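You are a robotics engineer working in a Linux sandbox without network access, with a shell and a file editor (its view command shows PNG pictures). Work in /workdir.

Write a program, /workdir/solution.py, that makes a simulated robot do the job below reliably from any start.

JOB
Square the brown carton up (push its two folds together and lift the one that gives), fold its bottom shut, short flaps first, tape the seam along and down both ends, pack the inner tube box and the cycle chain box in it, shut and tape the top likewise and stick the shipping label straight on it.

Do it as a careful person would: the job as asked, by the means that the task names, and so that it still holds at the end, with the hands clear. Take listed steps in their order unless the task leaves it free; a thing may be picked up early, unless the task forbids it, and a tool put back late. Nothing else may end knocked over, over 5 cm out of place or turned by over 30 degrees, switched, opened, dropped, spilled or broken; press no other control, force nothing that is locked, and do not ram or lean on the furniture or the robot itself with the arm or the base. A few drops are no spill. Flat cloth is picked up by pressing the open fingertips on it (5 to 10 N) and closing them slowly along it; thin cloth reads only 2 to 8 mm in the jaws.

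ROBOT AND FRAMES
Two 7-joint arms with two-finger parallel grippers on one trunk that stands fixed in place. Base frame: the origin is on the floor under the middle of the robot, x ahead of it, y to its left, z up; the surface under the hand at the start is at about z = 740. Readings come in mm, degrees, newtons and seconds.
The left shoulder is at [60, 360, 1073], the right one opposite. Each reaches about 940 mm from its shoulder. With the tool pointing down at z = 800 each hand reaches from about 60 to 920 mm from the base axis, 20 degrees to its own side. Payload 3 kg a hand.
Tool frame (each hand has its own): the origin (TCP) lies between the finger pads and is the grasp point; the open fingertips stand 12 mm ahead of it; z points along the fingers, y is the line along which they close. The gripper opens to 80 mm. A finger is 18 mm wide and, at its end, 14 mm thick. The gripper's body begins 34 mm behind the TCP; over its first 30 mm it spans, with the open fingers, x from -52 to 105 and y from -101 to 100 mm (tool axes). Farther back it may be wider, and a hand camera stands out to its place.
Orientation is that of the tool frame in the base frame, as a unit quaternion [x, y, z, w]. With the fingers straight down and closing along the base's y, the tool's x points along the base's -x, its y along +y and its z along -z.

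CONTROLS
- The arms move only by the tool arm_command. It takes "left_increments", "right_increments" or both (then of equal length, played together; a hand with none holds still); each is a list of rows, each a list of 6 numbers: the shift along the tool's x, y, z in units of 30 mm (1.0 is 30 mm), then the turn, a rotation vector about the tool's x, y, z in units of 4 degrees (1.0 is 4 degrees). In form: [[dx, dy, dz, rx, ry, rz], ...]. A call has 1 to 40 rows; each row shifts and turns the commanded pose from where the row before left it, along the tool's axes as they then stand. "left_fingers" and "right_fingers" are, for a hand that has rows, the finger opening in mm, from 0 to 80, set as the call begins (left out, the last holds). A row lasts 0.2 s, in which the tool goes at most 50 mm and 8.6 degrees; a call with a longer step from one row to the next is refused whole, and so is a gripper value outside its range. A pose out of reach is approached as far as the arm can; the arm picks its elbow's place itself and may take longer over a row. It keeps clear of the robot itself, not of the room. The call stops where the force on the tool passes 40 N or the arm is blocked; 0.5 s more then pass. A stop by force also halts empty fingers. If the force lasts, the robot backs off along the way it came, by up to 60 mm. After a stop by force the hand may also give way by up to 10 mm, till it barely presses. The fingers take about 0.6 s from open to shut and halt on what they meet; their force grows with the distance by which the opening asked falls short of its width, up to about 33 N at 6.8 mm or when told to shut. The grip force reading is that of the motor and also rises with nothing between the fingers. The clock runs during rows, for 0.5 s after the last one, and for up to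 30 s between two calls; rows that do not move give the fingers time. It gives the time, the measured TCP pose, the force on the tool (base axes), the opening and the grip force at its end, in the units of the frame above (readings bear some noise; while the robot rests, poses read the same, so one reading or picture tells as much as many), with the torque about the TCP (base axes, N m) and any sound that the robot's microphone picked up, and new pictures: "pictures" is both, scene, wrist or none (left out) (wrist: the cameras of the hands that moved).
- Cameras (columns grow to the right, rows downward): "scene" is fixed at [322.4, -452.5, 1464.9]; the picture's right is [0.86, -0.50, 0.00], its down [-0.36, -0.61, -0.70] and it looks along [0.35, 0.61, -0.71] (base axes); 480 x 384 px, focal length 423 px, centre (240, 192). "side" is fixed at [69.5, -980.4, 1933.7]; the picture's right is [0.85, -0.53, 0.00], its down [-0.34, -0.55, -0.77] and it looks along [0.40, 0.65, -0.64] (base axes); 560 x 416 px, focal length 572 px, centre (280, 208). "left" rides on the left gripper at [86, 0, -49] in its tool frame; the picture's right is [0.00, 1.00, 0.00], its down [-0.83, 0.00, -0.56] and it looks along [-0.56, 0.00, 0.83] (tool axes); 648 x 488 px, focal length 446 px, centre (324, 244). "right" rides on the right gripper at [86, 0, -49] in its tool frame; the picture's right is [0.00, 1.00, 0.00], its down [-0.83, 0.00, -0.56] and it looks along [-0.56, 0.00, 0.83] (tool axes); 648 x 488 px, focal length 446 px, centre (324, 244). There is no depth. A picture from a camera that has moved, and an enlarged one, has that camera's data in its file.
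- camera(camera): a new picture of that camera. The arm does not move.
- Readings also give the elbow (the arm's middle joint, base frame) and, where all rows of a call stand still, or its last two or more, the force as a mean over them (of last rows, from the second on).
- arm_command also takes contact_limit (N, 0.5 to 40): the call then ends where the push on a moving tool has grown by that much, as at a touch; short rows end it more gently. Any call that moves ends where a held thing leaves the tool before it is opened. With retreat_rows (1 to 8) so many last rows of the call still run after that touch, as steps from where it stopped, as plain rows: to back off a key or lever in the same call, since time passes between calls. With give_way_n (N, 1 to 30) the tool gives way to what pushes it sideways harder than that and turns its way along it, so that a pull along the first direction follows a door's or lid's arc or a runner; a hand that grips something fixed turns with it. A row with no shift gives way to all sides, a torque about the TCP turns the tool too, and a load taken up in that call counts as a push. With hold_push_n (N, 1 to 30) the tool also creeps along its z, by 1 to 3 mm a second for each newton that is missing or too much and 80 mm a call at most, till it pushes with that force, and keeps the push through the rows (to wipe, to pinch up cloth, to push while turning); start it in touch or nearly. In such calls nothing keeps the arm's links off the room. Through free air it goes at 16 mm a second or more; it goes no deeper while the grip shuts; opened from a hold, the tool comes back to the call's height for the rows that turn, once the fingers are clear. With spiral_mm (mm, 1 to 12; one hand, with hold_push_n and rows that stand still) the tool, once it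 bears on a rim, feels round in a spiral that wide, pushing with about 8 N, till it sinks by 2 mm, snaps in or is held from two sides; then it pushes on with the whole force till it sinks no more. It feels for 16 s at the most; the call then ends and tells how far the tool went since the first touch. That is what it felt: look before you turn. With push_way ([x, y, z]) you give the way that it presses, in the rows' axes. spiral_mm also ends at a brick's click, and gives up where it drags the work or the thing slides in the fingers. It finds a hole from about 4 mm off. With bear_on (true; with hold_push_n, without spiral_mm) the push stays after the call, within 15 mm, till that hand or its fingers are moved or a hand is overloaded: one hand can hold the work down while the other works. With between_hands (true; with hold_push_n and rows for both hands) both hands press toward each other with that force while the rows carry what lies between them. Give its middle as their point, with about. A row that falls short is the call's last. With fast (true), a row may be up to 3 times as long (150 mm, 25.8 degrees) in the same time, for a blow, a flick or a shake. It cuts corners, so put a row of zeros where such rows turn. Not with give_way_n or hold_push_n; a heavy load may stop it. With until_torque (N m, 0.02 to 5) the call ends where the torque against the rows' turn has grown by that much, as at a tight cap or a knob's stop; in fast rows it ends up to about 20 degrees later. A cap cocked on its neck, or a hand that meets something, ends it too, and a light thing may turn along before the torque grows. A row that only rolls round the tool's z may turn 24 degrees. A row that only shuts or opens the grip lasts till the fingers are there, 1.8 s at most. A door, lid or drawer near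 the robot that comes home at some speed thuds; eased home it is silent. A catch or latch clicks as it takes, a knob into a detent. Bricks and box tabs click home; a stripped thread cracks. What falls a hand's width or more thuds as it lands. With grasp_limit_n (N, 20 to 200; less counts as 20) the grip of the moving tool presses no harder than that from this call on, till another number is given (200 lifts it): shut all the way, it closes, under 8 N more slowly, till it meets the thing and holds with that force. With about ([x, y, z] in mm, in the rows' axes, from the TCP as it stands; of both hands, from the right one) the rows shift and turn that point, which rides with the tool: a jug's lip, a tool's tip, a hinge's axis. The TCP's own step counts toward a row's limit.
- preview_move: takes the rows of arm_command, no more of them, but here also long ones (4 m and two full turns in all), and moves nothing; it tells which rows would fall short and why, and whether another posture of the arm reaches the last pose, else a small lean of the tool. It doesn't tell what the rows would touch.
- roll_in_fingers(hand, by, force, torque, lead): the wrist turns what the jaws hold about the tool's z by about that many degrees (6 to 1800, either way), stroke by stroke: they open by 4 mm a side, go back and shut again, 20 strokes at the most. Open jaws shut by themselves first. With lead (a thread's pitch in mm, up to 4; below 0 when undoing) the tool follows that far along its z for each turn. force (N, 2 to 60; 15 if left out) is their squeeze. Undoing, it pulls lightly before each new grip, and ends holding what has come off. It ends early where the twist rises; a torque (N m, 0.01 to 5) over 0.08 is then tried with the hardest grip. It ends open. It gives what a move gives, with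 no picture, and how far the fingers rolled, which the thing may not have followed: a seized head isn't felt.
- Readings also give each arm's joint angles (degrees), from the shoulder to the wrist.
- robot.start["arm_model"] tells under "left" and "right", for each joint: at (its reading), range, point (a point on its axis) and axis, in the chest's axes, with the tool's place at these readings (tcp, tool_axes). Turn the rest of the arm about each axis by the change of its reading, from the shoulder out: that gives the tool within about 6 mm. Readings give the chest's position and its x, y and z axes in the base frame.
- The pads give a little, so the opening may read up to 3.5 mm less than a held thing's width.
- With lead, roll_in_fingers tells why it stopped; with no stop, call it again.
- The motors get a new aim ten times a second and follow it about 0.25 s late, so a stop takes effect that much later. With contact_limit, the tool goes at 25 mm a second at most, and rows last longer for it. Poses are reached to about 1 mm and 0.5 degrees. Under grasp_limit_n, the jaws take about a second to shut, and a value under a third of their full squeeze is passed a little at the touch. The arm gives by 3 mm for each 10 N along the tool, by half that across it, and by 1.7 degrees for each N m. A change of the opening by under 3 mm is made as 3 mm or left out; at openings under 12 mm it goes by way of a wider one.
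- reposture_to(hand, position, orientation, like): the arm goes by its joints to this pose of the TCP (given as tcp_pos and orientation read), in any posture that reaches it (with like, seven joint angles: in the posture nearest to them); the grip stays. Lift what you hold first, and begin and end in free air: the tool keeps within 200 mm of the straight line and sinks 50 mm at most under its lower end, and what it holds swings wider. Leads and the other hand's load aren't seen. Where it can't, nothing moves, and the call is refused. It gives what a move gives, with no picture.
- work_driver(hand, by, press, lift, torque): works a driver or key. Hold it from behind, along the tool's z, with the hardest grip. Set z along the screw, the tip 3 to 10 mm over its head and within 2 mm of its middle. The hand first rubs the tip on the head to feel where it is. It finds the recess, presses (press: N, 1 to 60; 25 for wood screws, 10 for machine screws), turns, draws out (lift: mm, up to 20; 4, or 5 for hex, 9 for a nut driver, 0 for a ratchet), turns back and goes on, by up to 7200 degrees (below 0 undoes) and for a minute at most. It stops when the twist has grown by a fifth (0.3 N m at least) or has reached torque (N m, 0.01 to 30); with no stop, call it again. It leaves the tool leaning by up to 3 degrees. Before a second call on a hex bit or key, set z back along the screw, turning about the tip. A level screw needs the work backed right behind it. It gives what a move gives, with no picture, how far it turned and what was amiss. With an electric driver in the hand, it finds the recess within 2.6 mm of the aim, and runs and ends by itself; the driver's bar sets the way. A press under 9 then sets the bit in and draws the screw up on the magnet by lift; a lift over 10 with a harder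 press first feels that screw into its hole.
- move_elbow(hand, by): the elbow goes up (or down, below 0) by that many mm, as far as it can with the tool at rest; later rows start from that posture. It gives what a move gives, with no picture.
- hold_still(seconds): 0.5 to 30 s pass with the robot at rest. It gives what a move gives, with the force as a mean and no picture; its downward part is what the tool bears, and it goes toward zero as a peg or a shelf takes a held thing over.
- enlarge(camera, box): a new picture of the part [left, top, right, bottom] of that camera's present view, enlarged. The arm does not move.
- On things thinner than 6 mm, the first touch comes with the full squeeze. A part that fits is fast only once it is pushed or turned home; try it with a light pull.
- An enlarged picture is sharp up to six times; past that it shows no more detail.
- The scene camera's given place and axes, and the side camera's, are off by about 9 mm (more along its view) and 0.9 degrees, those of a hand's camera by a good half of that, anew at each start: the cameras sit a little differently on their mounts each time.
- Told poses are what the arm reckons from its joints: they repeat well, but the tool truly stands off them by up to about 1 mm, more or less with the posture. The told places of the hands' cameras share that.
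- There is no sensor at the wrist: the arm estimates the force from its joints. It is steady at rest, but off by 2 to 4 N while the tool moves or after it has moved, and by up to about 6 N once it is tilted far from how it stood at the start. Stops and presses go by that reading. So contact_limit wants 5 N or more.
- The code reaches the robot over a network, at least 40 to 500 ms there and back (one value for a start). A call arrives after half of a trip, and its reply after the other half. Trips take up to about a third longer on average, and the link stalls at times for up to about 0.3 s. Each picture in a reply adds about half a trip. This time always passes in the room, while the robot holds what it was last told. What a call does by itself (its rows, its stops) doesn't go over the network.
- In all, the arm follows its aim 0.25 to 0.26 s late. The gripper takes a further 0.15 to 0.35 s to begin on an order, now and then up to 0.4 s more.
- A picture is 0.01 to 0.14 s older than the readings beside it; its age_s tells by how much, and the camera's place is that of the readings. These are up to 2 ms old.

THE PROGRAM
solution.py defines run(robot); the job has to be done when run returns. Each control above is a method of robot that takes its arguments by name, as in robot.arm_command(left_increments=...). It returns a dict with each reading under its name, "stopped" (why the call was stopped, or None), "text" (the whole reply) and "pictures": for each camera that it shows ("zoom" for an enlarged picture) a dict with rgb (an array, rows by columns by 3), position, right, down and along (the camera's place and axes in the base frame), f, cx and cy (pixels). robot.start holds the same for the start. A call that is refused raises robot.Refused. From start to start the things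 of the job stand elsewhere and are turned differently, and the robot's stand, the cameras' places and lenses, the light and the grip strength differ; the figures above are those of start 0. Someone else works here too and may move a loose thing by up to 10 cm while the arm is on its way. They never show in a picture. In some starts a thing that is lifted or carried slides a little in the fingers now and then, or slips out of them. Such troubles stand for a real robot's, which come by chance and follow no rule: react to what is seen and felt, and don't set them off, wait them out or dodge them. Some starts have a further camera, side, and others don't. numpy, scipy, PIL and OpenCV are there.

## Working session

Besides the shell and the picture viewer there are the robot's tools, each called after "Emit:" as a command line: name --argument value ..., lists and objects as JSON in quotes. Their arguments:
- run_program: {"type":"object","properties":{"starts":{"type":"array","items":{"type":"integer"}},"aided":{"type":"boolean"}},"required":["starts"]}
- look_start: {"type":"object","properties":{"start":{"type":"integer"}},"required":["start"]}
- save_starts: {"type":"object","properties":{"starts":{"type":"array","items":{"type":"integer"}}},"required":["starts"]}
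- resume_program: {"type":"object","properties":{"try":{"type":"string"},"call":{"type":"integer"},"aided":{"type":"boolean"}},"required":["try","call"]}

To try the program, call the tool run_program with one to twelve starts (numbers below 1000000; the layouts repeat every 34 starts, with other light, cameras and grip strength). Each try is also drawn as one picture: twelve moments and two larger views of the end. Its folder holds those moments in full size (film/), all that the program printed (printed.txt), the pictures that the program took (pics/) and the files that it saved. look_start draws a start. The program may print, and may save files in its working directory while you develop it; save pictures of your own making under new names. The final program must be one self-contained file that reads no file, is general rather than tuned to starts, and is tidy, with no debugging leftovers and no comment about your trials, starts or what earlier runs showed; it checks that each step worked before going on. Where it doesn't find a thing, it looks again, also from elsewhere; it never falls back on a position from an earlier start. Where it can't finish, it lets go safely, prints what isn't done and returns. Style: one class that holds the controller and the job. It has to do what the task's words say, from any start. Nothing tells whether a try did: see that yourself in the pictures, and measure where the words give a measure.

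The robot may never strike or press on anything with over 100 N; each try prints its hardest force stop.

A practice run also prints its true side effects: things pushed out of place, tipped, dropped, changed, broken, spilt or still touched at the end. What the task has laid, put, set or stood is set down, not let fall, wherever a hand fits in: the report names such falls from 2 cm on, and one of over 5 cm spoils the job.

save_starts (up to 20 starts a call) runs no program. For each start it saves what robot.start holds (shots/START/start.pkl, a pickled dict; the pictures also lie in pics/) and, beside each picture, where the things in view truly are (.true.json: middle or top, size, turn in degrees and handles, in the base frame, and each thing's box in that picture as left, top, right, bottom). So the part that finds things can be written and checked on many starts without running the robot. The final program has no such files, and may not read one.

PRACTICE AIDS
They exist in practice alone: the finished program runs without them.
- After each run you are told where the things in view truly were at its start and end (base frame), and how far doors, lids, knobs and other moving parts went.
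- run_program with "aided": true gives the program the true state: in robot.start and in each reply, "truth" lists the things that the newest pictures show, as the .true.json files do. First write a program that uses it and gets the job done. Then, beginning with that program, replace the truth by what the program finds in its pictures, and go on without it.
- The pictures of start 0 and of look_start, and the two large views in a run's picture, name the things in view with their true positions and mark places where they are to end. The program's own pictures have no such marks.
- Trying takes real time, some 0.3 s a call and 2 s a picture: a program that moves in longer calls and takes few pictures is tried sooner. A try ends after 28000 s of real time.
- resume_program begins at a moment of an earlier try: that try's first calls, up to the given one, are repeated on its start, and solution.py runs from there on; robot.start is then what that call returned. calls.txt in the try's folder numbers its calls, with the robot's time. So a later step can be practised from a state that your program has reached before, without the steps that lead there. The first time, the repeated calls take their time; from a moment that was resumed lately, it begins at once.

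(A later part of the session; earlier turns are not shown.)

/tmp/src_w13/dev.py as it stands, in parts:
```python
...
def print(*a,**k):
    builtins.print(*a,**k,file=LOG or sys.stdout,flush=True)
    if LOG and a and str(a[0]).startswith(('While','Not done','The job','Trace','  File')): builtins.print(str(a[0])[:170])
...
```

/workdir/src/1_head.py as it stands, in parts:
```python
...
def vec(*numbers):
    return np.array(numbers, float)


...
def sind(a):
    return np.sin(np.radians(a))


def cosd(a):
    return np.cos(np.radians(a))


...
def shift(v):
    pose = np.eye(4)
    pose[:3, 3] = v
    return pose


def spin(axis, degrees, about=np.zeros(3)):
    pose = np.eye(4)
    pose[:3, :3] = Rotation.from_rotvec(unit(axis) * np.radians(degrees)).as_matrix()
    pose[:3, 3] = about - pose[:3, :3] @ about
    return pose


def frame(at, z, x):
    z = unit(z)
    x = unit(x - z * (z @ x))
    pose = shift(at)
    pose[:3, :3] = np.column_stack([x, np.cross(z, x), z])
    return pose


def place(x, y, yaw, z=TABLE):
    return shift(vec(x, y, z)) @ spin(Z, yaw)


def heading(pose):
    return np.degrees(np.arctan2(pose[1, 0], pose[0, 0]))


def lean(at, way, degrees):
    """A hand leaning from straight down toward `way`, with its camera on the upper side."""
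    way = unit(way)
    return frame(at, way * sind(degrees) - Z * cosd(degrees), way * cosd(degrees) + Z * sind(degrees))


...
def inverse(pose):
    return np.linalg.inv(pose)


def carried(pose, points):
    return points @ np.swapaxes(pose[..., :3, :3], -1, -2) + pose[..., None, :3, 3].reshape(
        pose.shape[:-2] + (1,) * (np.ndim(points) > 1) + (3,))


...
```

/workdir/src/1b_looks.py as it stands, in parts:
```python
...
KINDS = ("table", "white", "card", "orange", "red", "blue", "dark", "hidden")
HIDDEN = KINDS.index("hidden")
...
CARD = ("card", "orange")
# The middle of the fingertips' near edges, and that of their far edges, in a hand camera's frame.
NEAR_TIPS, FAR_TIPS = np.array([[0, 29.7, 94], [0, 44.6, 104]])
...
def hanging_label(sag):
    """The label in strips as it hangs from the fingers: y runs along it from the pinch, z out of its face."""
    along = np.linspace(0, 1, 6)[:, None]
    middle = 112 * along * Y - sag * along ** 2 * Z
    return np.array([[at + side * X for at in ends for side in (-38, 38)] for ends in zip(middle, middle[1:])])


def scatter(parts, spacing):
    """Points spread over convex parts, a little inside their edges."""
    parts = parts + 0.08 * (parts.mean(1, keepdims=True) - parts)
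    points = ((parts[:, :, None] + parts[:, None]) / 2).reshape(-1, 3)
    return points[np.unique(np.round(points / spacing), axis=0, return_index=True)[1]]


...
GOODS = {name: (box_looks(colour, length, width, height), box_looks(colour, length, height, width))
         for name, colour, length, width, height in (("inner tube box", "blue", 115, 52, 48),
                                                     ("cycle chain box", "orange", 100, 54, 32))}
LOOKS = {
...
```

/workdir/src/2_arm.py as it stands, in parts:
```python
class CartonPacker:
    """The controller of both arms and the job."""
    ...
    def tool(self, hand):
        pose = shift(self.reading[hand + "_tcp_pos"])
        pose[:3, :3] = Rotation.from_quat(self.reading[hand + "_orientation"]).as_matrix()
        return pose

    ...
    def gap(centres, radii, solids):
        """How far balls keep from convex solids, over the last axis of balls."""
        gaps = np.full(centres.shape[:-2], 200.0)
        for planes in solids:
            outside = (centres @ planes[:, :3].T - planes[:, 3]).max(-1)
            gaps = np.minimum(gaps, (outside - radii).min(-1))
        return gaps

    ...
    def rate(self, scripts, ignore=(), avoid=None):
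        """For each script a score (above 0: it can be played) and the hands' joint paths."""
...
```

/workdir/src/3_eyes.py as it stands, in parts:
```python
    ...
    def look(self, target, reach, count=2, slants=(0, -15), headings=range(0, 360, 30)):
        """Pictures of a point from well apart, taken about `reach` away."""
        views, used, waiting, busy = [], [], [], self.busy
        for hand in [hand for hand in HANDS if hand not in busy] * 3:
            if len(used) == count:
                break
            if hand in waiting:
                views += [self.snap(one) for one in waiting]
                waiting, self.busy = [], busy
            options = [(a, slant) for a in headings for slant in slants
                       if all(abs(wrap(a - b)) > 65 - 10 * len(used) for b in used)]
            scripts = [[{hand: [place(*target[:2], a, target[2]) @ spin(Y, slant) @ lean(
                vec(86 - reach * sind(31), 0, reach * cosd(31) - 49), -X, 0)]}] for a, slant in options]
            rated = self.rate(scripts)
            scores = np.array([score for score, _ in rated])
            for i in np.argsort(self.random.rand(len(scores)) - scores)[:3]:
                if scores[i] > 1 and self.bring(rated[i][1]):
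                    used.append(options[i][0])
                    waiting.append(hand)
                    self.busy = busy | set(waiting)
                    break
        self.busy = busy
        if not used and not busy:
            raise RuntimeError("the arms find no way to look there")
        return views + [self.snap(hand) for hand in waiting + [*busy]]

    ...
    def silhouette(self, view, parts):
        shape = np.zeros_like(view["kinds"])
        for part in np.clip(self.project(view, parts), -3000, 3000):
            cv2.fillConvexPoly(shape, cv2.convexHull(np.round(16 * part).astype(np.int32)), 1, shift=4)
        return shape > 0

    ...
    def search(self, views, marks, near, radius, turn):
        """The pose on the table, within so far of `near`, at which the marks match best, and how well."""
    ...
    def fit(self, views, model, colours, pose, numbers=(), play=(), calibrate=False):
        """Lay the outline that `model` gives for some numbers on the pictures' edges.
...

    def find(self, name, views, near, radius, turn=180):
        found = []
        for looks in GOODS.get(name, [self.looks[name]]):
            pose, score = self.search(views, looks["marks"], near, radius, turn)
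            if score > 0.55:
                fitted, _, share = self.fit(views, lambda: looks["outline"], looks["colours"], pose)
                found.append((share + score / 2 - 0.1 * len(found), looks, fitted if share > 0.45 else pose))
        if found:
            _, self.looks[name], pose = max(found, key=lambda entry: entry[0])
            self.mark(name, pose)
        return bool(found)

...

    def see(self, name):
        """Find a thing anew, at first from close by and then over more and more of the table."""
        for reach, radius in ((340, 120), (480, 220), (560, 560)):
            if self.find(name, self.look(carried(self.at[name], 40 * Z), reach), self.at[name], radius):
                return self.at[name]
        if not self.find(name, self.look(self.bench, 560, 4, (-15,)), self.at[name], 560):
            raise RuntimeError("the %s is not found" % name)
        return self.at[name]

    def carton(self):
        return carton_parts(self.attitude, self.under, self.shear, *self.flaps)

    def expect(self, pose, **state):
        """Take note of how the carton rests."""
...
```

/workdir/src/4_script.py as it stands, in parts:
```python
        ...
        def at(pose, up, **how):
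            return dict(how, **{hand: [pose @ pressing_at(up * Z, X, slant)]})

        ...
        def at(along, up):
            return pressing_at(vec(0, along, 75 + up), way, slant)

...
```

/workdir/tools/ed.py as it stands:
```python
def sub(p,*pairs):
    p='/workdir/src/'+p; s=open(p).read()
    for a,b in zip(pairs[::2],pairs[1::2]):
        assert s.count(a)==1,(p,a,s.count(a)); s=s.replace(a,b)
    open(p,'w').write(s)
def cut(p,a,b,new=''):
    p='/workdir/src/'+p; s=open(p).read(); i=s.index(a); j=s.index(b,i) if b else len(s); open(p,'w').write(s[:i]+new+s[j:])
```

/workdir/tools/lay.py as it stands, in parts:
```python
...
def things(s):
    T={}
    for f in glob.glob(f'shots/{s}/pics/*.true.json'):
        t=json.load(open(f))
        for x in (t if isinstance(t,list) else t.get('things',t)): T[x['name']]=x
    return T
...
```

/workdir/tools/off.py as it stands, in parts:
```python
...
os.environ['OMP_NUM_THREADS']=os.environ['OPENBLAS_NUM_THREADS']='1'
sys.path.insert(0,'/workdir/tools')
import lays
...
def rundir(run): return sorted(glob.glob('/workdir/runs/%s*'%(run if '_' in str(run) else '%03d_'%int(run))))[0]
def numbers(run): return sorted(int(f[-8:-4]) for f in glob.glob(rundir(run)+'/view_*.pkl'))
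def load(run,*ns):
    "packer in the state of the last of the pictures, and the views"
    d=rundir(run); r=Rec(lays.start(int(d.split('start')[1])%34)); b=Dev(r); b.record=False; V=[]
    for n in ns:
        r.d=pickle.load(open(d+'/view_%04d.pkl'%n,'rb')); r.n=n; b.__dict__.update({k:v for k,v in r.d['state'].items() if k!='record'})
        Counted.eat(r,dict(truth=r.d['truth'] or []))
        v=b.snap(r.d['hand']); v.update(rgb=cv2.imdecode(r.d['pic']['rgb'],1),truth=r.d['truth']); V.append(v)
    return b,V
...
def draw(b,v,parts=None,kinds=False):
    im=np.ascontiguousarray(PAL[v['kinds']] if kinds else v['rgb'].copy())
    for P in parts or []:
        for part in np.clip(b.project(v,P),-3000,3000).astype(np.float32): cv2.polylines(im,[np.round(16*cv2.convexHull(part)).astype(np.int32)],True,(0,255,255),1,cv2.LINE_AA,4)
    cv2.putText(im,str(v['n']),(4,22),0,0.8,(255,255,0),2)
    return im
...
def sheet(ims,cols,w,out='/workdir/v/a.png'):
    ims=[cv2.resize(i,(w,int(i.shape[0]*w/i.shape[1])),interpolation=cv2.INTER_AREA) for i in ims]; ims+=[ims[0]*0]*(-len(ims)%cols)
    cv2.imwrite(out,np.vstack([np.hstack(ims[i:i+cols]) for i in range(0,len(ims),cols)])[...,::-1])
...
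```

View /workdir/v/a.png

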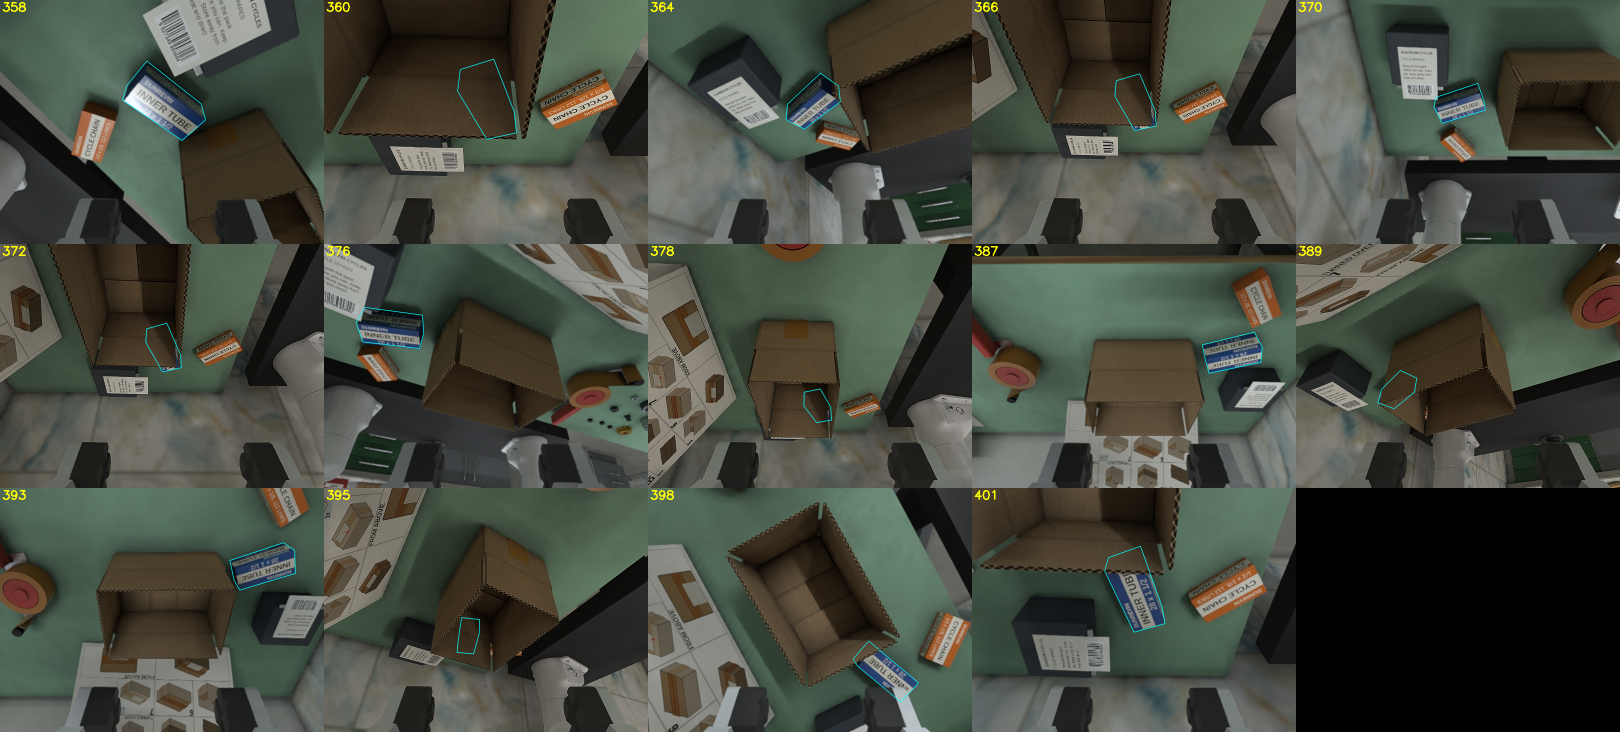

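```bash
cd /workdir; python3 - <<'E'
import sys; sys.path.insert(0,'tools')
from ed import *
sub('3_eyes.py','''            scripts = [[{hand: [place(*target[:2], a, target[2]) @ spin(Y, slant) @ lean(
                vec(86 - reach * sind(31), 0, reach * cosd(31) - 49), -X, 0)]}] for a, slant in options]
            rated = self.rate(scripts)
            scores = np.array([score for score, _ in rated])
''','''            eyes = np.array([place(*target[:2], a, target[2]) @ spin(Y, slant) @ lean(
                reach * vec(-sind(31), 0, cosd(31)), -X, 0) for a, slant in options])
            rated = self.rate([[{hand: [eye @ shift(-CAMERA)]}] for eye in eyes])
            sight = self.gap(np.linspace(target, eyes[:, :3, 3], 20, axis=1), 0, carton)
            scores = np.minimum([score for score, _ in rated], np.where(outside & (sight < 10), 1.5, np.inf))
''','''        views, used, waiting, busy = [], [], [], self.busy
''','''        views, used, waiting, busy = [], [], [], self.busy
        carton = self.things.get("carton", ())
        outside = self.gap(target[None], 0, carton) > 20
''','''"""Pictures of a point from well apart, taken about `reach` away."""''','''"""Pictures of a point from well apart, taken about `reach` away and if possible past the carton."""''',
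'''    def find(self, name, views, near, radius, turn=180):
        found = []
''','''    def past_carton(self, view):
        """The picture, with the carton counting as hiding what may lie behind it."""
        if "carton" not in self.things:
            return view
        card = np.isin(view["kinds"], [KINDS.index("card"), KINDS.index("dark")])
        card &= self.silhouette(view, carried(self.at["carton"], self.carton()))
        return dict(view, kinds=np.where(card, HIDDEN, view["kinds"]))

    def find(self, name, views, near, radius, turn=180):
        views, found = list(map(self.past_carton, views)), []
''')
sub('1b_looks.py','''# The middle of the fingertips' near edges''','''CAMERA = vec(86, 0, -49)         # in the tool's frame
# The middle of the fingertips' near edges''')
E
python3 - <<'E'
import sys; sys.path.insert(0,'/workdir/tools')
from off import *
for ns,r in (((358,360),120),((364,366),220),((370,372),560),((376,378,387,389),560),((398,401),120)):
    b,V=load('101_start166',*ns); b.find('inner tube box',V,b.at['inner tube box'],r); b.find('cycle chain box',V,b.at['cycle chain box'],r); b.find('label',V,b.at['label'],r); print()
E
tools/log.sh 101_start164 | sed -n '/taking the label/,$p' | cut -c1-300; for s in 154 157 162 167 168 169; do tools/log.sh 101_start$s | grep -o "TWIST.*\|LABEL.*\|FAILED hold.\{20\}\|<[a-z ]*?>" | tr '\n' ' '; echo; done
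```

```text
<inner [ 0.6 -2.4] 0.3><cycle [-0.3  0.3] 0.4><label [ 0.1 -1.3] -0.5>
<inner [13.  -4.2] 2.5><cycle [-0.1  2.5] 0.8><label [-1.8 -1.9] -0.4>
<inner [-1.6 -4.8] 1.0><cycle [-0.2  2.9] 0.5><label [-0.4 -2.1] -0.1>
<inner [-1.5 -1. ] -2.7><cycle [0.4 1.8] -0.2><label [ 0.8 -1.9] -0.6>
<inner [-0.9 -0.6] 0.3><cycle [-0.2  2.4] -0.2><label [-0.6 -0.9] -0.4>
== taking the label #566 t1092 cpu131
<label [-0.3 -1.5] 0.6>  turn the carton: 5/12 score 10 #575 {120/120}{125/125}   !stop #584 L [483 110 826] F[-1  2 -4] o36 R [678 -61 836] F[ 1  0 -1] o33
[] [ 22.9  17.6   8.4 138.  -51.4  27.5  25.1] [  26.4   40.9   -0.6   94.4    0.1   44.5 -100.9]
While taking the label, a move fell short: stopped in row 5 (left hand): the held thing left the tool; the commanded pose is now the measured one; looking again.
    C q0.87 standing (582,25|83.8) sh 88 [90 90 90 90]  err [-0.6 -0.1 -0.2] lw=92 rw=92 #597
== taking the label #597 t1163 cpu150
<label [ 0.3 -0.7] 0.8>  take the label: 15/56 score 0 #607 {63/64}  carry the label over: 2/4 score 5 #615 
    C q0.78 standing (582,24|83.9) sh 88 [90 90 90 90]  err [-0.7  0.4 -0.2] lw=92 rw=92 #625
== sticking the label on #625 t1214 cpu152
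  carry the label over: 3/4 score 5 #625 
    TWIST -5.0 [-4.5 -1.   0.6] sag [8.1] share 0.79 #631
  carry the label over: 3/4 score 4 #631 {112/112}  hold the label down: 2/4 score 5 #637 [r 11.2>11.2 +0mm o-0.6]== pressing the label down #645 t1247 cpu152
  press the label down: 4/8 score 20 #654 [r 4.3>9.9 +3mm o+0.2][r 12.1>12.1 +0mm o+0.4][r 11.5>11.5 +0mm o+0.5][r 10.1>10.1 +0mm o+0.3][r 8.9>8.9 +0mm o+0.0]LABEL 3.8 [-28.1  20.1  20. ] -93.0
The job is done.
TWIST -0.7 [ 0.2 -1.   1.9] sag [16.1] share 0.47 #794 LABEL 0.3 [35.1 20.1 20. ] -96.0 
<cycle chain box?> <inner tube box?> <cycle chain box?> TWIST 0.4 [1.  1.3 2.7] sag [20.2] share 0.68 #636 LABEL -0.5 [-32.5  19.9  20. ] -95.0 
TWIST 0.1 [ 2.9 -1.8  2.3] sag [20.1] share 0.75 #537 LABEL -0.1 [33.7 21.6 20. ] -91.0 
<inner tube box?> TWIST -0.2 [ 3.5 -0.4  2.9] sag [20.2] share 0.69 #629 LABEL -0.8 [33.  20.8 20. ] -62.0 
TWIST 0.9 [-2.6  1.1  0.3] sag [26.2] share 0.31 #612 LABEL 0.5 [-32.6  22.1  20. ] -130.0 
TWIST -0.6 [-8.   2.7 -4.8] sag [18.1] share 0.17 #565 LABEL -0.4 [-32.5  21.3  20. ] -91.0 
```

```bash
cd /workdir; python3 - <<'E'
import sys; sys.path.insert(0,'tools')
from ed import *
cut('3_eyes.py','''    def see(self, name):''','''    def carton(self):''','''    def see(self, name):
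        """Find a thing anew from close by, searching more and more of the table if it is gone."""
        def found(reach, radius):
            return self.find(name, self.look(carried(self.at[name], 40 * Z), reach), self.at[name], radius)

        if not found(340, 120):
            if not (found(480, 220) or found(560, 560)
                    or self.find(name, self.look(self.bench, 560, 4, (-15,)), self.at[name], 560)):
                raise RuntimeError("the %s is not found" % name)
            found(340, 42)
        return self.at[name]

''')
E
grep -n -A16 "def see(self" src/3_eyes.py | tail -5
cat > tools/twist.py <<'E'
import sys,re; sys.path.insert(0,'/workdir/tools')
from off import *
ims=[]
for run in sys.argv[1:]:
    log=open(rundir(run)+'/log.txt').read(); m=re.findall(r'TWIST (\S+) .*share (\S+) #(\d+)',log)
    if not m: continue
    n=int(m[-1][2]); ns=[k for k in numbers(run) if n-3<=k<=n]; b,V=load(run,*ns); hand,=b.busy
    pinch=b.tool(hand)@inverse(b.label_grip)@frame(np.zeros(3),X,Y)
    lab=float(re.findall(r'LABEL (\S+)',log)[-1]); used=float(m[-1][0])*(float(m[-1][1])>0.5)
    o='%s aside %.0f used %.1f final %.1f |'%(run,np.degrees(np.arccos(b.label_grip[2,2])),used,lab)
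    for sag,play in ((28,10),(20,2)):
        pose=b.search(V,[(scatter(hanging_label(sag),12),('white',))],pinch,0,36)[0]
        pose,s,share=CartonPacker.fit(b,V,hanging_label,('white',),pose,[sag],[play]); D=inverse(pinch)@pose
        o+=' tw %.1f %s sag %.0f sh %.2f |'%(heading(D),D[:3,3],s[0],share)
        if sag==28: ims+=[draw(b,v,[carried(pose,hanging_label(*s))]) for v in V]
    print(o)
sheet(ims[:8],4,420)
E
python3 tools/twist.py 101_start164 101_start169 101_start166 101_start162 101_start154 101_start157 101_start167 101_start168 098_start104 098_start110 098_start113 098_start117 098_start142 098_start146 098_start149 098_start152 091_start24 091_start54 091_start56 091_start57 091_start59
```

```text
270-    def carton(self):
271-        return carton_parts(self.attitude, self.under, self.shear, *self.flaps)
272-
273-    def expect(self, pose, **state):
274-        """Take note of how the carton rests."""
101_start164 aside 45 used -5.0 final 3.8 | tw -46.9 [-28.5   8.1  -0.5] sag 1 sh 0.34 | tw -0.9 [-2.4  0.6 -0.3] sag 17 sh 0.49 |
101_start169 aside 30 used -0.0 final -0.4 | tw -2.2 [-8.7 -0.6 -4.9] sag 14 sh 0.24 | tw -15.4 [-12.3  17.5   0. ] sag 23 sh 0.40 |
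101_start166 aside 45 used 0.0 final 0.0 | tw 2.2 [ 2.1 -0.5  3.4] sag 21 sh 0.34 | tw 0.4 [-0.6  3.8  1.8] sag 19 sh 0.45 |
101_start162 aside 30 used 0.1 final -0.1 | tw -0.2 [ 3.  -1.9  2.4] sag 20 sh 0.76 | tw -1.7 [-3.2 -2.2 -2.4] sag 16 sh 0.93 |
101_start154 aside 15 used -0.0 final 0.3 | tw -0.2 [-0.1 -0.4  2.1] sag 19 sh 0.52 | tw -0.2 [-0.  -0.5  2.1] sag 19 sh 0.53 |
101_start157 aside 15 used 0.4 final -0.5 | tw 0.3 [0.9 1.2 2.6] sag 20 sh 0.68 | tw 0.3 [1.1 1.1 2.8] sag 20 sh 0.68 |
101_start167 aside 15 used -0.2 final -0.8 | tw -0.1 [ 3.6 -0.5  3.2] sag 20 sh 0.66 | tw -0.7 [2.1 0.1 1. ] sag 18 sh 0.72 |
101_start168 aside 45 used 0.0 final 0.5 | tw 0.7 [-2.9 -0.3  0. ] sag 24 sh 0.34 | tw -0.2 [-3.8 -2.3 -1.6] sag 18 sh 0.34 |
098_start104 aside 30 used 0.1 final 0.2 | tw 0.3 [-2. -4.  0.] sag 19 sh 0.83 | tw 0.2 [-2.6 -2.8 -2.4] sag 17 sh 0.55 |
098_start110 aside 45 used -1.2 final 0.9 | tw -0.5 [-2.1 -2.6  4.7] sag 20 sh 0.72 | tw -2.3 [-6.5 -2.4 -0.1] sag 16 sh 0.54 |
098_start113 aside 30 used -0.0 final -0.5 | tw -0.4 [-2.8 -0.2 -0.8] sag 18 sh 0.47 | tw -0.5 [-2.8 -0.4 -0.8] sag 18 sh 0.47 |
098_start117 aside 45 used -1.5 final 1.1 | tw -1.8 [-2.8  0.9  2.4] sag 20 sh 0.81 | tw -2.1 [-5.7  1.8 -0. ] sag 19 sh 0.64 |
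098_start142 aside 30 used -0.0 final -1.6 | tw 0.1 [ 0.2  1.5 -0.2] sag 17 sh 0.60 | tw 0.0 [ 0.1  1.4 -0.2] sag 17 sh 0.60 |
098_start146 aside 15 used 0.0 final 0.0 | tw 0.8 [-3.3  0.1  0. ] sag 21 sh 0.47 | tw 0.8 [-3.3  0.1 -0.4] sag 21 sh 0.46 |
098_start149 aside 30 used 0.0 final 1.2 | tw 0.6 [ 4.8 -1.9  4.8] sag 19 sh 0.47 | tw 0.5 [ 1.5  1.1 -0. ] sag 17 sh 0.51 |
098_start152 aside 30 used 0.2 final -0.3 | tw -0.3 [-1.8 -0.4  0. ] sag 18 sh 0.83 | tw -0.4 [-1.8 -0.4 -0.1] sag 18 sh 0.83 |
091_start24 aside 0 used -0.0 final -0.1 | tw -28.6 [-10.6 -42.3  -1.1] sag 18 sh 0.30 | tw -54.5 [ 2.8 22.  -1.7] sag 26 sh 0.31 |
091_start54 aside 45 used 0.0 final -0.0 | tw 0.5 [  4.5 -13.8   4.5] sag 18 sh 0.40 | tw -20.3 [-18.7  -3.9   3. ] sag 16 sh 0.29 |
091_start56 aside 0 used -0.0 final -0.0 | tw -0.1 [ 3.9 -3.9  2.1] sag 18 sh 0.32 | tw 0.2 [ 5.8 -5.2  4.3] sag 18 sh 0.40 |
091_start57 aside 15 used -1.3 final 1.2 | tw -1.0 [-0.9 -0.5  0. ] sag 18 sh 0.53 | tw -0.9 [-0.8 -0.6  0. ] sag 18 sh 0.53 |
091_start59 aside 30 used -1.2 final 0.3 | tw -1.0 [-0.1 -0.1  4.4] sag 20 sh 0.70 | tw -1.4 [-0.  -0.3  5.1] sag 21 sh 0.61 |
```

View /workdir/v/a.png

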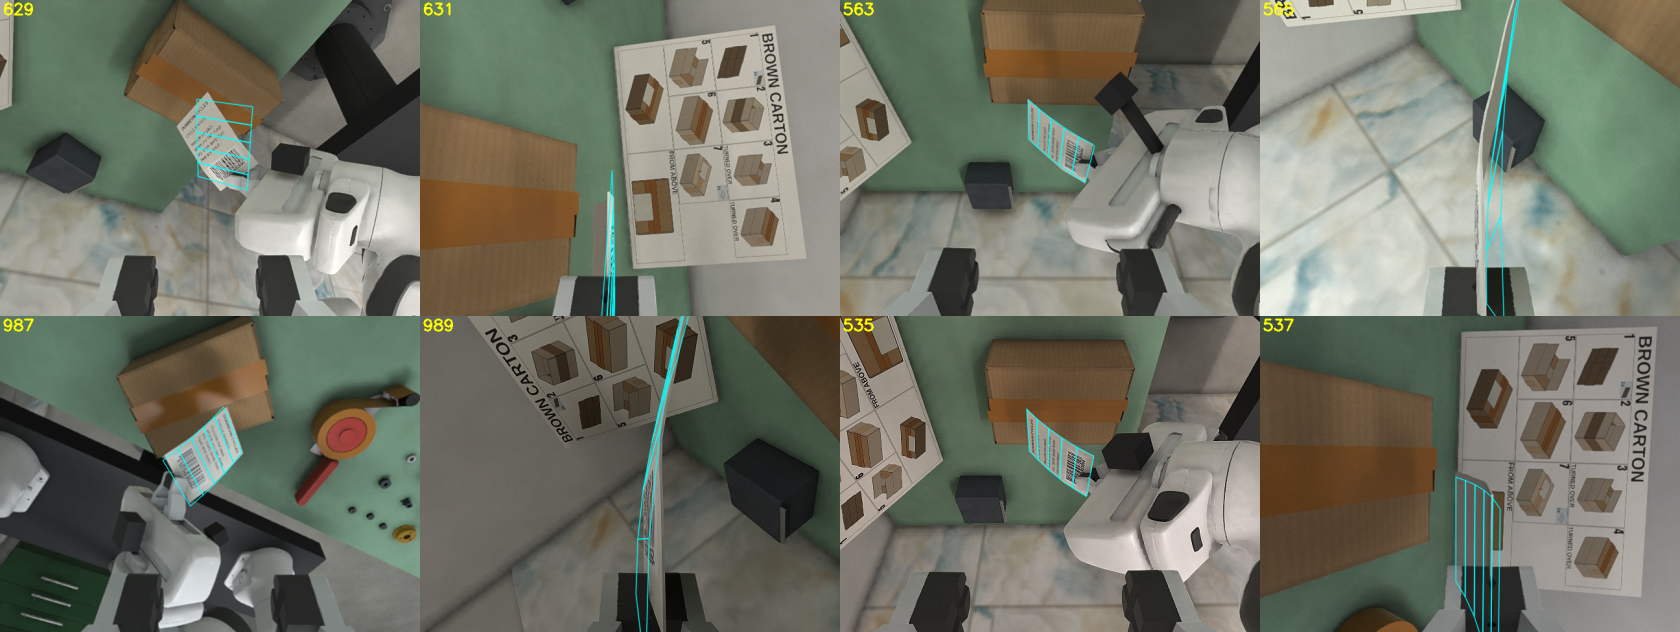

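```bash
cd /workdir && wc -l src/* && cat tools/twist.py && grep -n "def " src/*.py | wc -l
```

```text
   198 src/1_head.py
   103 src/1b_looks.py
   462 src/2_arm.py
   362 src/3_eyes.py
   281 src/4_script.py
   494 src/5_job.py
     3 src/9_tail.py
   130 src/dev.py
  2033 total
import sys,re; sys.path.insert(0,'/workdir/tools')
from off import *
ims=[]
for run in sys.argv[1:]:
    log=open(rundir(run)+'/log.txt').read(); m=re.findall(r'TWIST (\S+) .*share (\S+) #(\d+)',log)
    if not m: continue
    n=int(m[-1][2]); ns=[k for k in numbers(run) if n-3<=k<=n]; b,V=load(run,*ns); hand,=b.busy
    pinch=b.tool(hand)@inverse(b.label_grip)@frame(np.zeros(3),X,Y)
    lab=float(re.findall(r'LABEL (\S+)',log)[-1]); used=float(m[-1][0])*(float(m[-1][1])>0.5)
    o='%s aside %.0f used %.1f final %.1f |'%(run,np.degrees(np.arccos(b.label_grip[2,2])),used,lab)
    for sag,play in ((28,10),(20,2)):
        pose=b.search(V,[(scatter(hanging_label(sag),12),('white',))],pinch,0,36)[0]
        pose,s,share=CartonPacker.fit(b,V,hanging_label,('white',),pose,[sag],[play]); D=inverse(pinch)@pose
        o+=' tw %.1f %s sag %.0f sh %.2f |'%(heading(D),D[:3,3],s[0],share)
        if sag==28: ims+=[draw(b,v,[carried(pose,hanging_label(*s))]) for v in V]
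    print(o)
sheet(ims[:8],4,420)
215
```

```bash
cd /workdir && cat src/1_head.py src/1b_looks.py
```

```text
"""Make up a carton, pack two boxes in it, tape it shut and label it, with two arms.

Lengths are in mm, angles in degrees, forces in N. A pose is a 4 x 4 matrix. A script is a list
of steps, and a step holds way points for one hand or both and how to run through them. The
same script is first rated on a model of the arms and the room and then played on the robot.
"""
import collections
import contextlib
import functools
import itertools

import cv2
import numpy as np
from numpy.lib.stride_tricks import sliding_window_view
from scipy.sparse.csgraph import dijkstra
from scipy.spatial.transform import Rotation

X, Y, Z = np.eye(3)
HANDS = ("left", "right")
OTHER = {"left": "right", "right": "left"}
TABLE = 740.0

FLAT = 370.3                     # the flat carton from fold to fold
UPTURNED, UPRIGHT = 163.0, 89.0  # the short flaps' creases over the table, either way up
SQUEEZE = 12.0                   # the force with which both hands carry the carton
NO_BALLS = np.zeros((0, 4))
HOLDS = [(25, 10), (25, 0), (70, 25)]
FOLDS = [(hand, side * X) for hand in HANDS for side in (1, -1)]

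# Balls (x, y, z, radius) that fill a hand, in its tool frame: wrist, body, motor, camera.
HAND_BALLS = np.array(
    [[0, 0, -245, 50], [0, 0, -190, 50], [0, 0, -140, 46]]
    + [[0, y, z, 21] for y in (-81, -42, 0, 42, 81) for z in (-55, -88)]
    + [[-33, 0, -64, 21], [52, 0, -90, 20], [92, 0, -64, 20]], float)
ARM_RADII = np.array([90, 90, 75, 65, 62, 64, 64, 60, 58, 42, 42, 54, 54, 55], float)
WRIST = slice(7, 14)             # the balls of the forearm and the wrist


def vec(*numbers):
    return np.array(numbers, float)


def norm(v):
    return np.linalg.norm(v, axis=-1)


def unit(v):
    return v / np.maximum(norm(v), 1e-9)[..., None]


def sind(a):
    return np.sin(np.radians(a))


def cosd(a):
    return np.cos(np.radians(a))


def wrap(a, period=360.0):
    return (a + period / 2) % period - period / 2


def shift(v):
    pose = np.eye(4)
    pose[:3, 3] = v
    return pose


def spin(axis, degrees, about=np.zeros(3)):
    pose = np.eye(4)
    pose[:3, :3] = Rotation.from_rotvec(unit(axis) * np.radians(degrees)).as_matrix()
    pose[:3, 3] = about - pose[:3, :3] @ about
    return pose


def frame(at, z, x):
    z = unit(z)
    x = unit(x - z * (z @ x))
    pose = shift(at)
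    pose[:3, :3] = np.column_stack([x, np.cross(z, x), z])
    return pose


def place(x, y, yaw, z=TABLE):
    return shift(vec(x, y, z)) @ spin(Z, yaw)


def heading(pose):
    return np.degrees(np.arctan2(pose[1, 0], pose[0, 0]))


def lean(at, way, degrees):
    """A hand leaning from straight down toward `way`, with its camera on the upper side."""
    way = unit(way)
    return frame(at, way * sind(degrees) - Z * cosd(degrees), way * cosd(degrees) + Z * sind(degrees))


def by_tip(pose):
    """The hand moved so that the lower edge of its fingertips is where its grasp point was."""
    return pose @ shift(vec(7, 0, -11))


def pressing_at(at, way, degrees):
    """A hand leaning toward `way`, or away from it, whose fingertips touch a level top at that point."""
    return lean(at, way, degrees) @ shift(-(12.6 + abs(degrees) / 8) * Z)


def finger_balls(width):
    return np.array([[0, side * (width / 2 + out), z, radius]
                     for side in (1, -1) for out, z, radius in ((7, 3, 10), (12, -20, 14))])


def corners(low, high):
    return np.array(list(itertools.product(*zip(low, high))), float)


def outline_points(half):
    """Points along a rectangle about the origin in the plane z = 0."""
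    ring = corners(-vec(*half), half)[[0, 1, 3, 2, 0]]
    points = np.concatenate([np.linspace(a, b, 14, endpoint=False) for a, b in zip(ring, ring[1:])])
    return np.column_stack([points, np.zeros(len(points))])


def distance(one, two):
    """How far two poses are apart, a degree counting as 3 mm."""
    turn = np.arccos(np.clip((np.sum(one[:3, :3] * two[:3, :3]) - 1) / 2, -1, 1))
    return norm(one[:3, 3] - two[:3, 3]) + 3 * np.degrees(turn)


def between(start, end, part):
    """The pose that part of the way from one pose to another."""
    pose = shift(start[:3, 3] + part * (end[:3, 3] - start[:3, 3]))
    turn = Rotation.from_matrix(end[:3, :3] @ start[:3, :3].T).as_rotvec()
    pose[:3, :3] = Rotation.from_rotvec(part * turn).as_matrix() @ start[:3, :3]
    return pose


def inverse(pose):
    return np.linalg.inv(pose)


def carried(pose, points):
    return points @ np.swapaxes(pose[..., :3, :3], -1, -2) + pose[..., None, :3, 3].reshape(
        pose.shape[:-2] + (1,) * (np.ndim(points) > 1) + (3,))


def block(pose, low, high):
    """The six planes (outward normal, offset) of a box given in the frame `pose`."""
    normals = np.vstack([pose[:3, :3].T, -pose[:3, :3].T])
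    return np.column_stack([normals, normals @ pose[:3, 3] + np.r_[high, -np.array(low, float)]])


def dense(way, step, turn):
    """Fill in way points (point, hand, 4, 4) so that no hand's step or turn is too large."""
    before, after = way[:-1], way[1:]
    turns = np.swapaxes(before[..., :3, :3], -1, -2) @ after[..., :3, :3]
    turns = Rotation.from_matrix(turns.reshape(-1, 3, 3)).as_rotvec().reshape(turns.shape[:-1])
    shifts = after[..., :3, 3] - before[..., :3, 3]
    counts = np.maximum(norm(shifts) / step, np.degrees(norm(turns)) / turn).max(1)
    counts = np.maximum(1, np.ceil(counts)).astype(int)
    leg = np.repeat(np.arange(len(counts)), counts)
    part = np.concatenate([np.arange(1, n + 1) / n for n in counts])[:, None, None]
    out = before[leg]
    out[..., :3, 3] += shifts[leg] * part
    out[..., :3, :3] = out[..., :3, :3] @ Rotation.from_rotvec(
        (turns[leg] * part).reshape(-1, 3)).as_matrix().reshape(out[..., :3, :3].shape)
    return np.concatenate([way[:1], out])


def side_by_side(step, now):
    """The way points of a step for all hands in `now`; a hand with fewer waits at its last."""
    ways = [[pose] + list(step.get(hand, ())) for hand, pose in now.items()]
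    length = max(2, *map(len, ways))
    return np.stack([way + way[-1:] * (length - len(way)) for way in ways], 1)


def placed(pose, script):
    return [{key: [pose @ p for p in value] if key in HANDS else value
             for key, value in step.items()} for step in script]


def timeline(script):
    """Each hand's poses all through a script, coarsely spaced and in step with each other."""
    now = {hand: next(step[hand][0] for step in script if hand in step)
           for hand in HANDS if any(hand in step for step in script)}
    way = [np.stack(list(now.values()))[None]]
    for step in script:
        way.append(side_by_side(step, now)[1:])
        now = dict(zip(now, way[-1][-1]))
    way = dense(np.concatenate(way), 60, 12)
    travelled = np.cumsum(np.r_[0, np.maximum(
        norm(np.diff(way[..., :3, 3], axis=0)) / 30,
        np.abs(np.diff(way[..., :3, :3], axis=0)).max((-1, -2)) / 0.1).max(1)])
    keep = np.r_[True, np.diff(np.floor(travelled)) > 0]
    keep[-1] = True
    return dict(zip(now, np.swapaxes(way[keep], 0, 1)))



# What things look like, each in its own frame on the table: the convex parts of its outline
# (part, corner, 3), the colours inside it, points with the colour that they show (marks), and
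# the boxes that the arms keep out of.

KINDS = ("table", "white", "card", "orange", "red", "blue", "dark", "hidden")
HIDDEN = KINDS.index("hidden")
# The first colours' log(red / green) and log(blue / green), less those of the table.
TINTS = np.array([[0, 0], [0.2, 0.17], [0.55, -0.3], [0.85, -0.7], [1.1, 0.05], [-0.3, 0.65]], np.float32)
CARD = ("card", "orange")
CAMERA = vec(86, 0, -49)         # in the tool's frame
# The middle of the fingertips' near edges, and that of their far edges, in a hand camera's frame.
NEAR_TIPS, FAR_TIPS = np.array([[0, 29.7, 94], [0, 44.6, 104]])
# How the carton may rest. Its own y runs along the seam and its z toward the flaps to fold next.
ATTITUDES = {"standing": np.eye(4), "on its head": spin(Y, 180),
             "on its side": frame(np.zeros(3), -Y, Z), "on its end": frame(np.zeros(3), Y, X)}
LYING = ("on its side", "on its end")
# The tape gun's x runs from its handle to its nose, and its z is up as it lies.
ROLLER, HUB = vec(141, -50, 29), vec(36, 9.5, 51)
GUN_GRASP = lean(vec(-34, -17.5, 29), -X, 0)
GUN_BALLS = np.column_stack([
    carried(inverse(GUN_GRASP), np.array([[-140, -17, 29], [-90, -17, 29], [35, 10, 29], [135, -40, 29]])),
    [20, 20, 58, 32]])


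def worth(colours, other):
    """What each kind of pixel counts for where one of `colours` is expected."""
    return np.array([1 if kind in colours else {"table": -1, "hidden": 0}.get(kind, other) for kind in KINDS],
                    np.float32)


def carton_parts(attitude, under, shear, *flaps):
    """The carton's four walls, the flaps to fold next (the long ones first) and the other flaps."""
    across = vec(sind(shear), -cosd(shear), 0)
    walls, upper, lower = [], [], []
    for angle, middle, run, half, crease in zip(flaps, (75 * across, -75 * across, 110 * Y, -110 * Y),
                                                (Y, -Y, -across, across), (110, 110, 75, 75), (45.5, 45.5, 42, 42)):
        wall, hinge = frame(middle, Z, np.cross(run, Z)), vec(1.75, 0, crease)
        flap = corners((0, 3 - half, crease), (3.5, half - 3, crease + 75))
        walls.append(carried(wall, corners((0, -half, -crease), (3.5, half, crease))))
        upper.append(carried(wall @ spin(Y, -angle, hinge), flap))
        lower.append(carried(wall @ spin(X, 180) @ spin(Y, -under, hinge), flap))
    rest = ATTITUDES[attitude] @ spin(Z, 90 - shear if attitude == "on its end" else 0)
    parts = carried(rest, np.array(walls + upper + lower))
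    return parts - Z * parts[:4 if attitude in LYING else 12, :, 2].min()


def hanging_label(sag):
    """The label in strips as it hangs from the fingers: y runs along it from the pinch, z out of its face."""
    along = np.linspace(0, 1, 6)[:, None]
    middle = 112 * along * Y - sag * along ** 2 * Z
    return np.array([[at + side * X for at in ends for side in (-38, 38)] for ends in zip(middle, middle[1:])])


def scatter(parts, spacing):
    """Points spread over convex parts, a little inside their edges."""
    parts = parts + 0.08 * (parts.mean(1, keepdims=True) - parts)
    points = ((parts[:, :, None] + parts[:, None]) / 2).reshape(-1, 3)
    return points[np.unique(np.round(points / spacing), axis=0, return_index=True)[1]]


def patch(low, high, spacing):
    return np.array(list(itertools.product(*(np.linspace(a, b, int(round((b - a) / spacing)) + 1)
                                             for a, b in zip(low, high)))))


def arc(at, radius, first=0, last=315):
    angles = np.linspace(first, last, 8)
    return at + radius * np.column_stack([cosd(angles), sind(angles), np.zeros(8)])


def box_looks(colour, length, width, height):
    low, high = vec(-length / 2, -width / 2, 0), vec(length / 2, width / 2, height)
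    one, band, two = (patch((6 - length / 2, part * width, height), (length / 2 - 6, part * width, height), 11)
                      for part in (-0.36, 0, 0.36))
    return dict(outline=corners(low, high)[None], colours=(colour, "white", "dark", "card"), boxes=[(low, high)],
                size=(length, width, height), marks=[(np.vstack([one, two]), (colour,)), (band, ("white", "dark"))])


# The boxes' looks as they lie flat and as they lie on a long side.
GOODS = {name: (box_looks(colour, length, width, height), box_looks(colour, length, height, width))
         for name, colour, length, width, height in (("inner tube box", "blue", 115, 52, 48),
                                                     ("cycle chain box", "orange", 100, 54, 32))}
LOOKS = {
    **{name: ways[0] for name, ways in GOODS.items()},
    "label": dict(
        outline=corners((-38, -57, 75), (38, 57, 75))[None], colours=("white",),
        boxes=[((-60, -33, 0), (60, 85, 76)), ((-66, -39, 0), (66, 91, 76)), ((-51, -63, 60), (51, -33, 76))],
        marks=[(patch((-33, -52, 75), (33, 52, 75), 16), ("white",)),
               (np.vstack([patch((-50, -25, 72), (-50, 75, 72), 14), patch((50, -25, 72), (50, 75, 72), 14),
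                           patch((-40, 72, 72), (40, 72, 72), 14)]), ("dark",))]),
    "tape gun": dict(
        outline=np.array([corners((-153.5, -28, 15), (-24.5, -7.5, 39)), arc(HUB, 38, 0, 180), arc(HUB, 38, 180, 360)]),
        colours=("red",),
        boxes=[((-153, -28, 0), (-18, -6, 44)), ((60, -63, 0), (153, -15, 58)),
               ((-18, -21, 0), (89, 40, 58)), ((5, -44, 0), (66, 63, 58)), ((-7, -33, 0), (78, 52, 58))],
        marks=[(np.vstack([patch((-148, -17, 38), (-28, -17, 38), 10), arc(HUB, 30)]), ("red",)),
               (arc(HUB + 3 * Z, 46), CARD)]),
    "leaflet": dict(
        outline=carried(spin(Y, 35), corners((0, -210, 0), (1, 210, 320)))[None], colours=("white", "card"), boxes=[],
        marks=[(carried(spin(Y, 35), patch((0, -200, 10), (0, 200, 250), 50)), ("white",)),
               (patch((-12, -200, 0), (-12, 200, 0), 20), ("table",))])}
```

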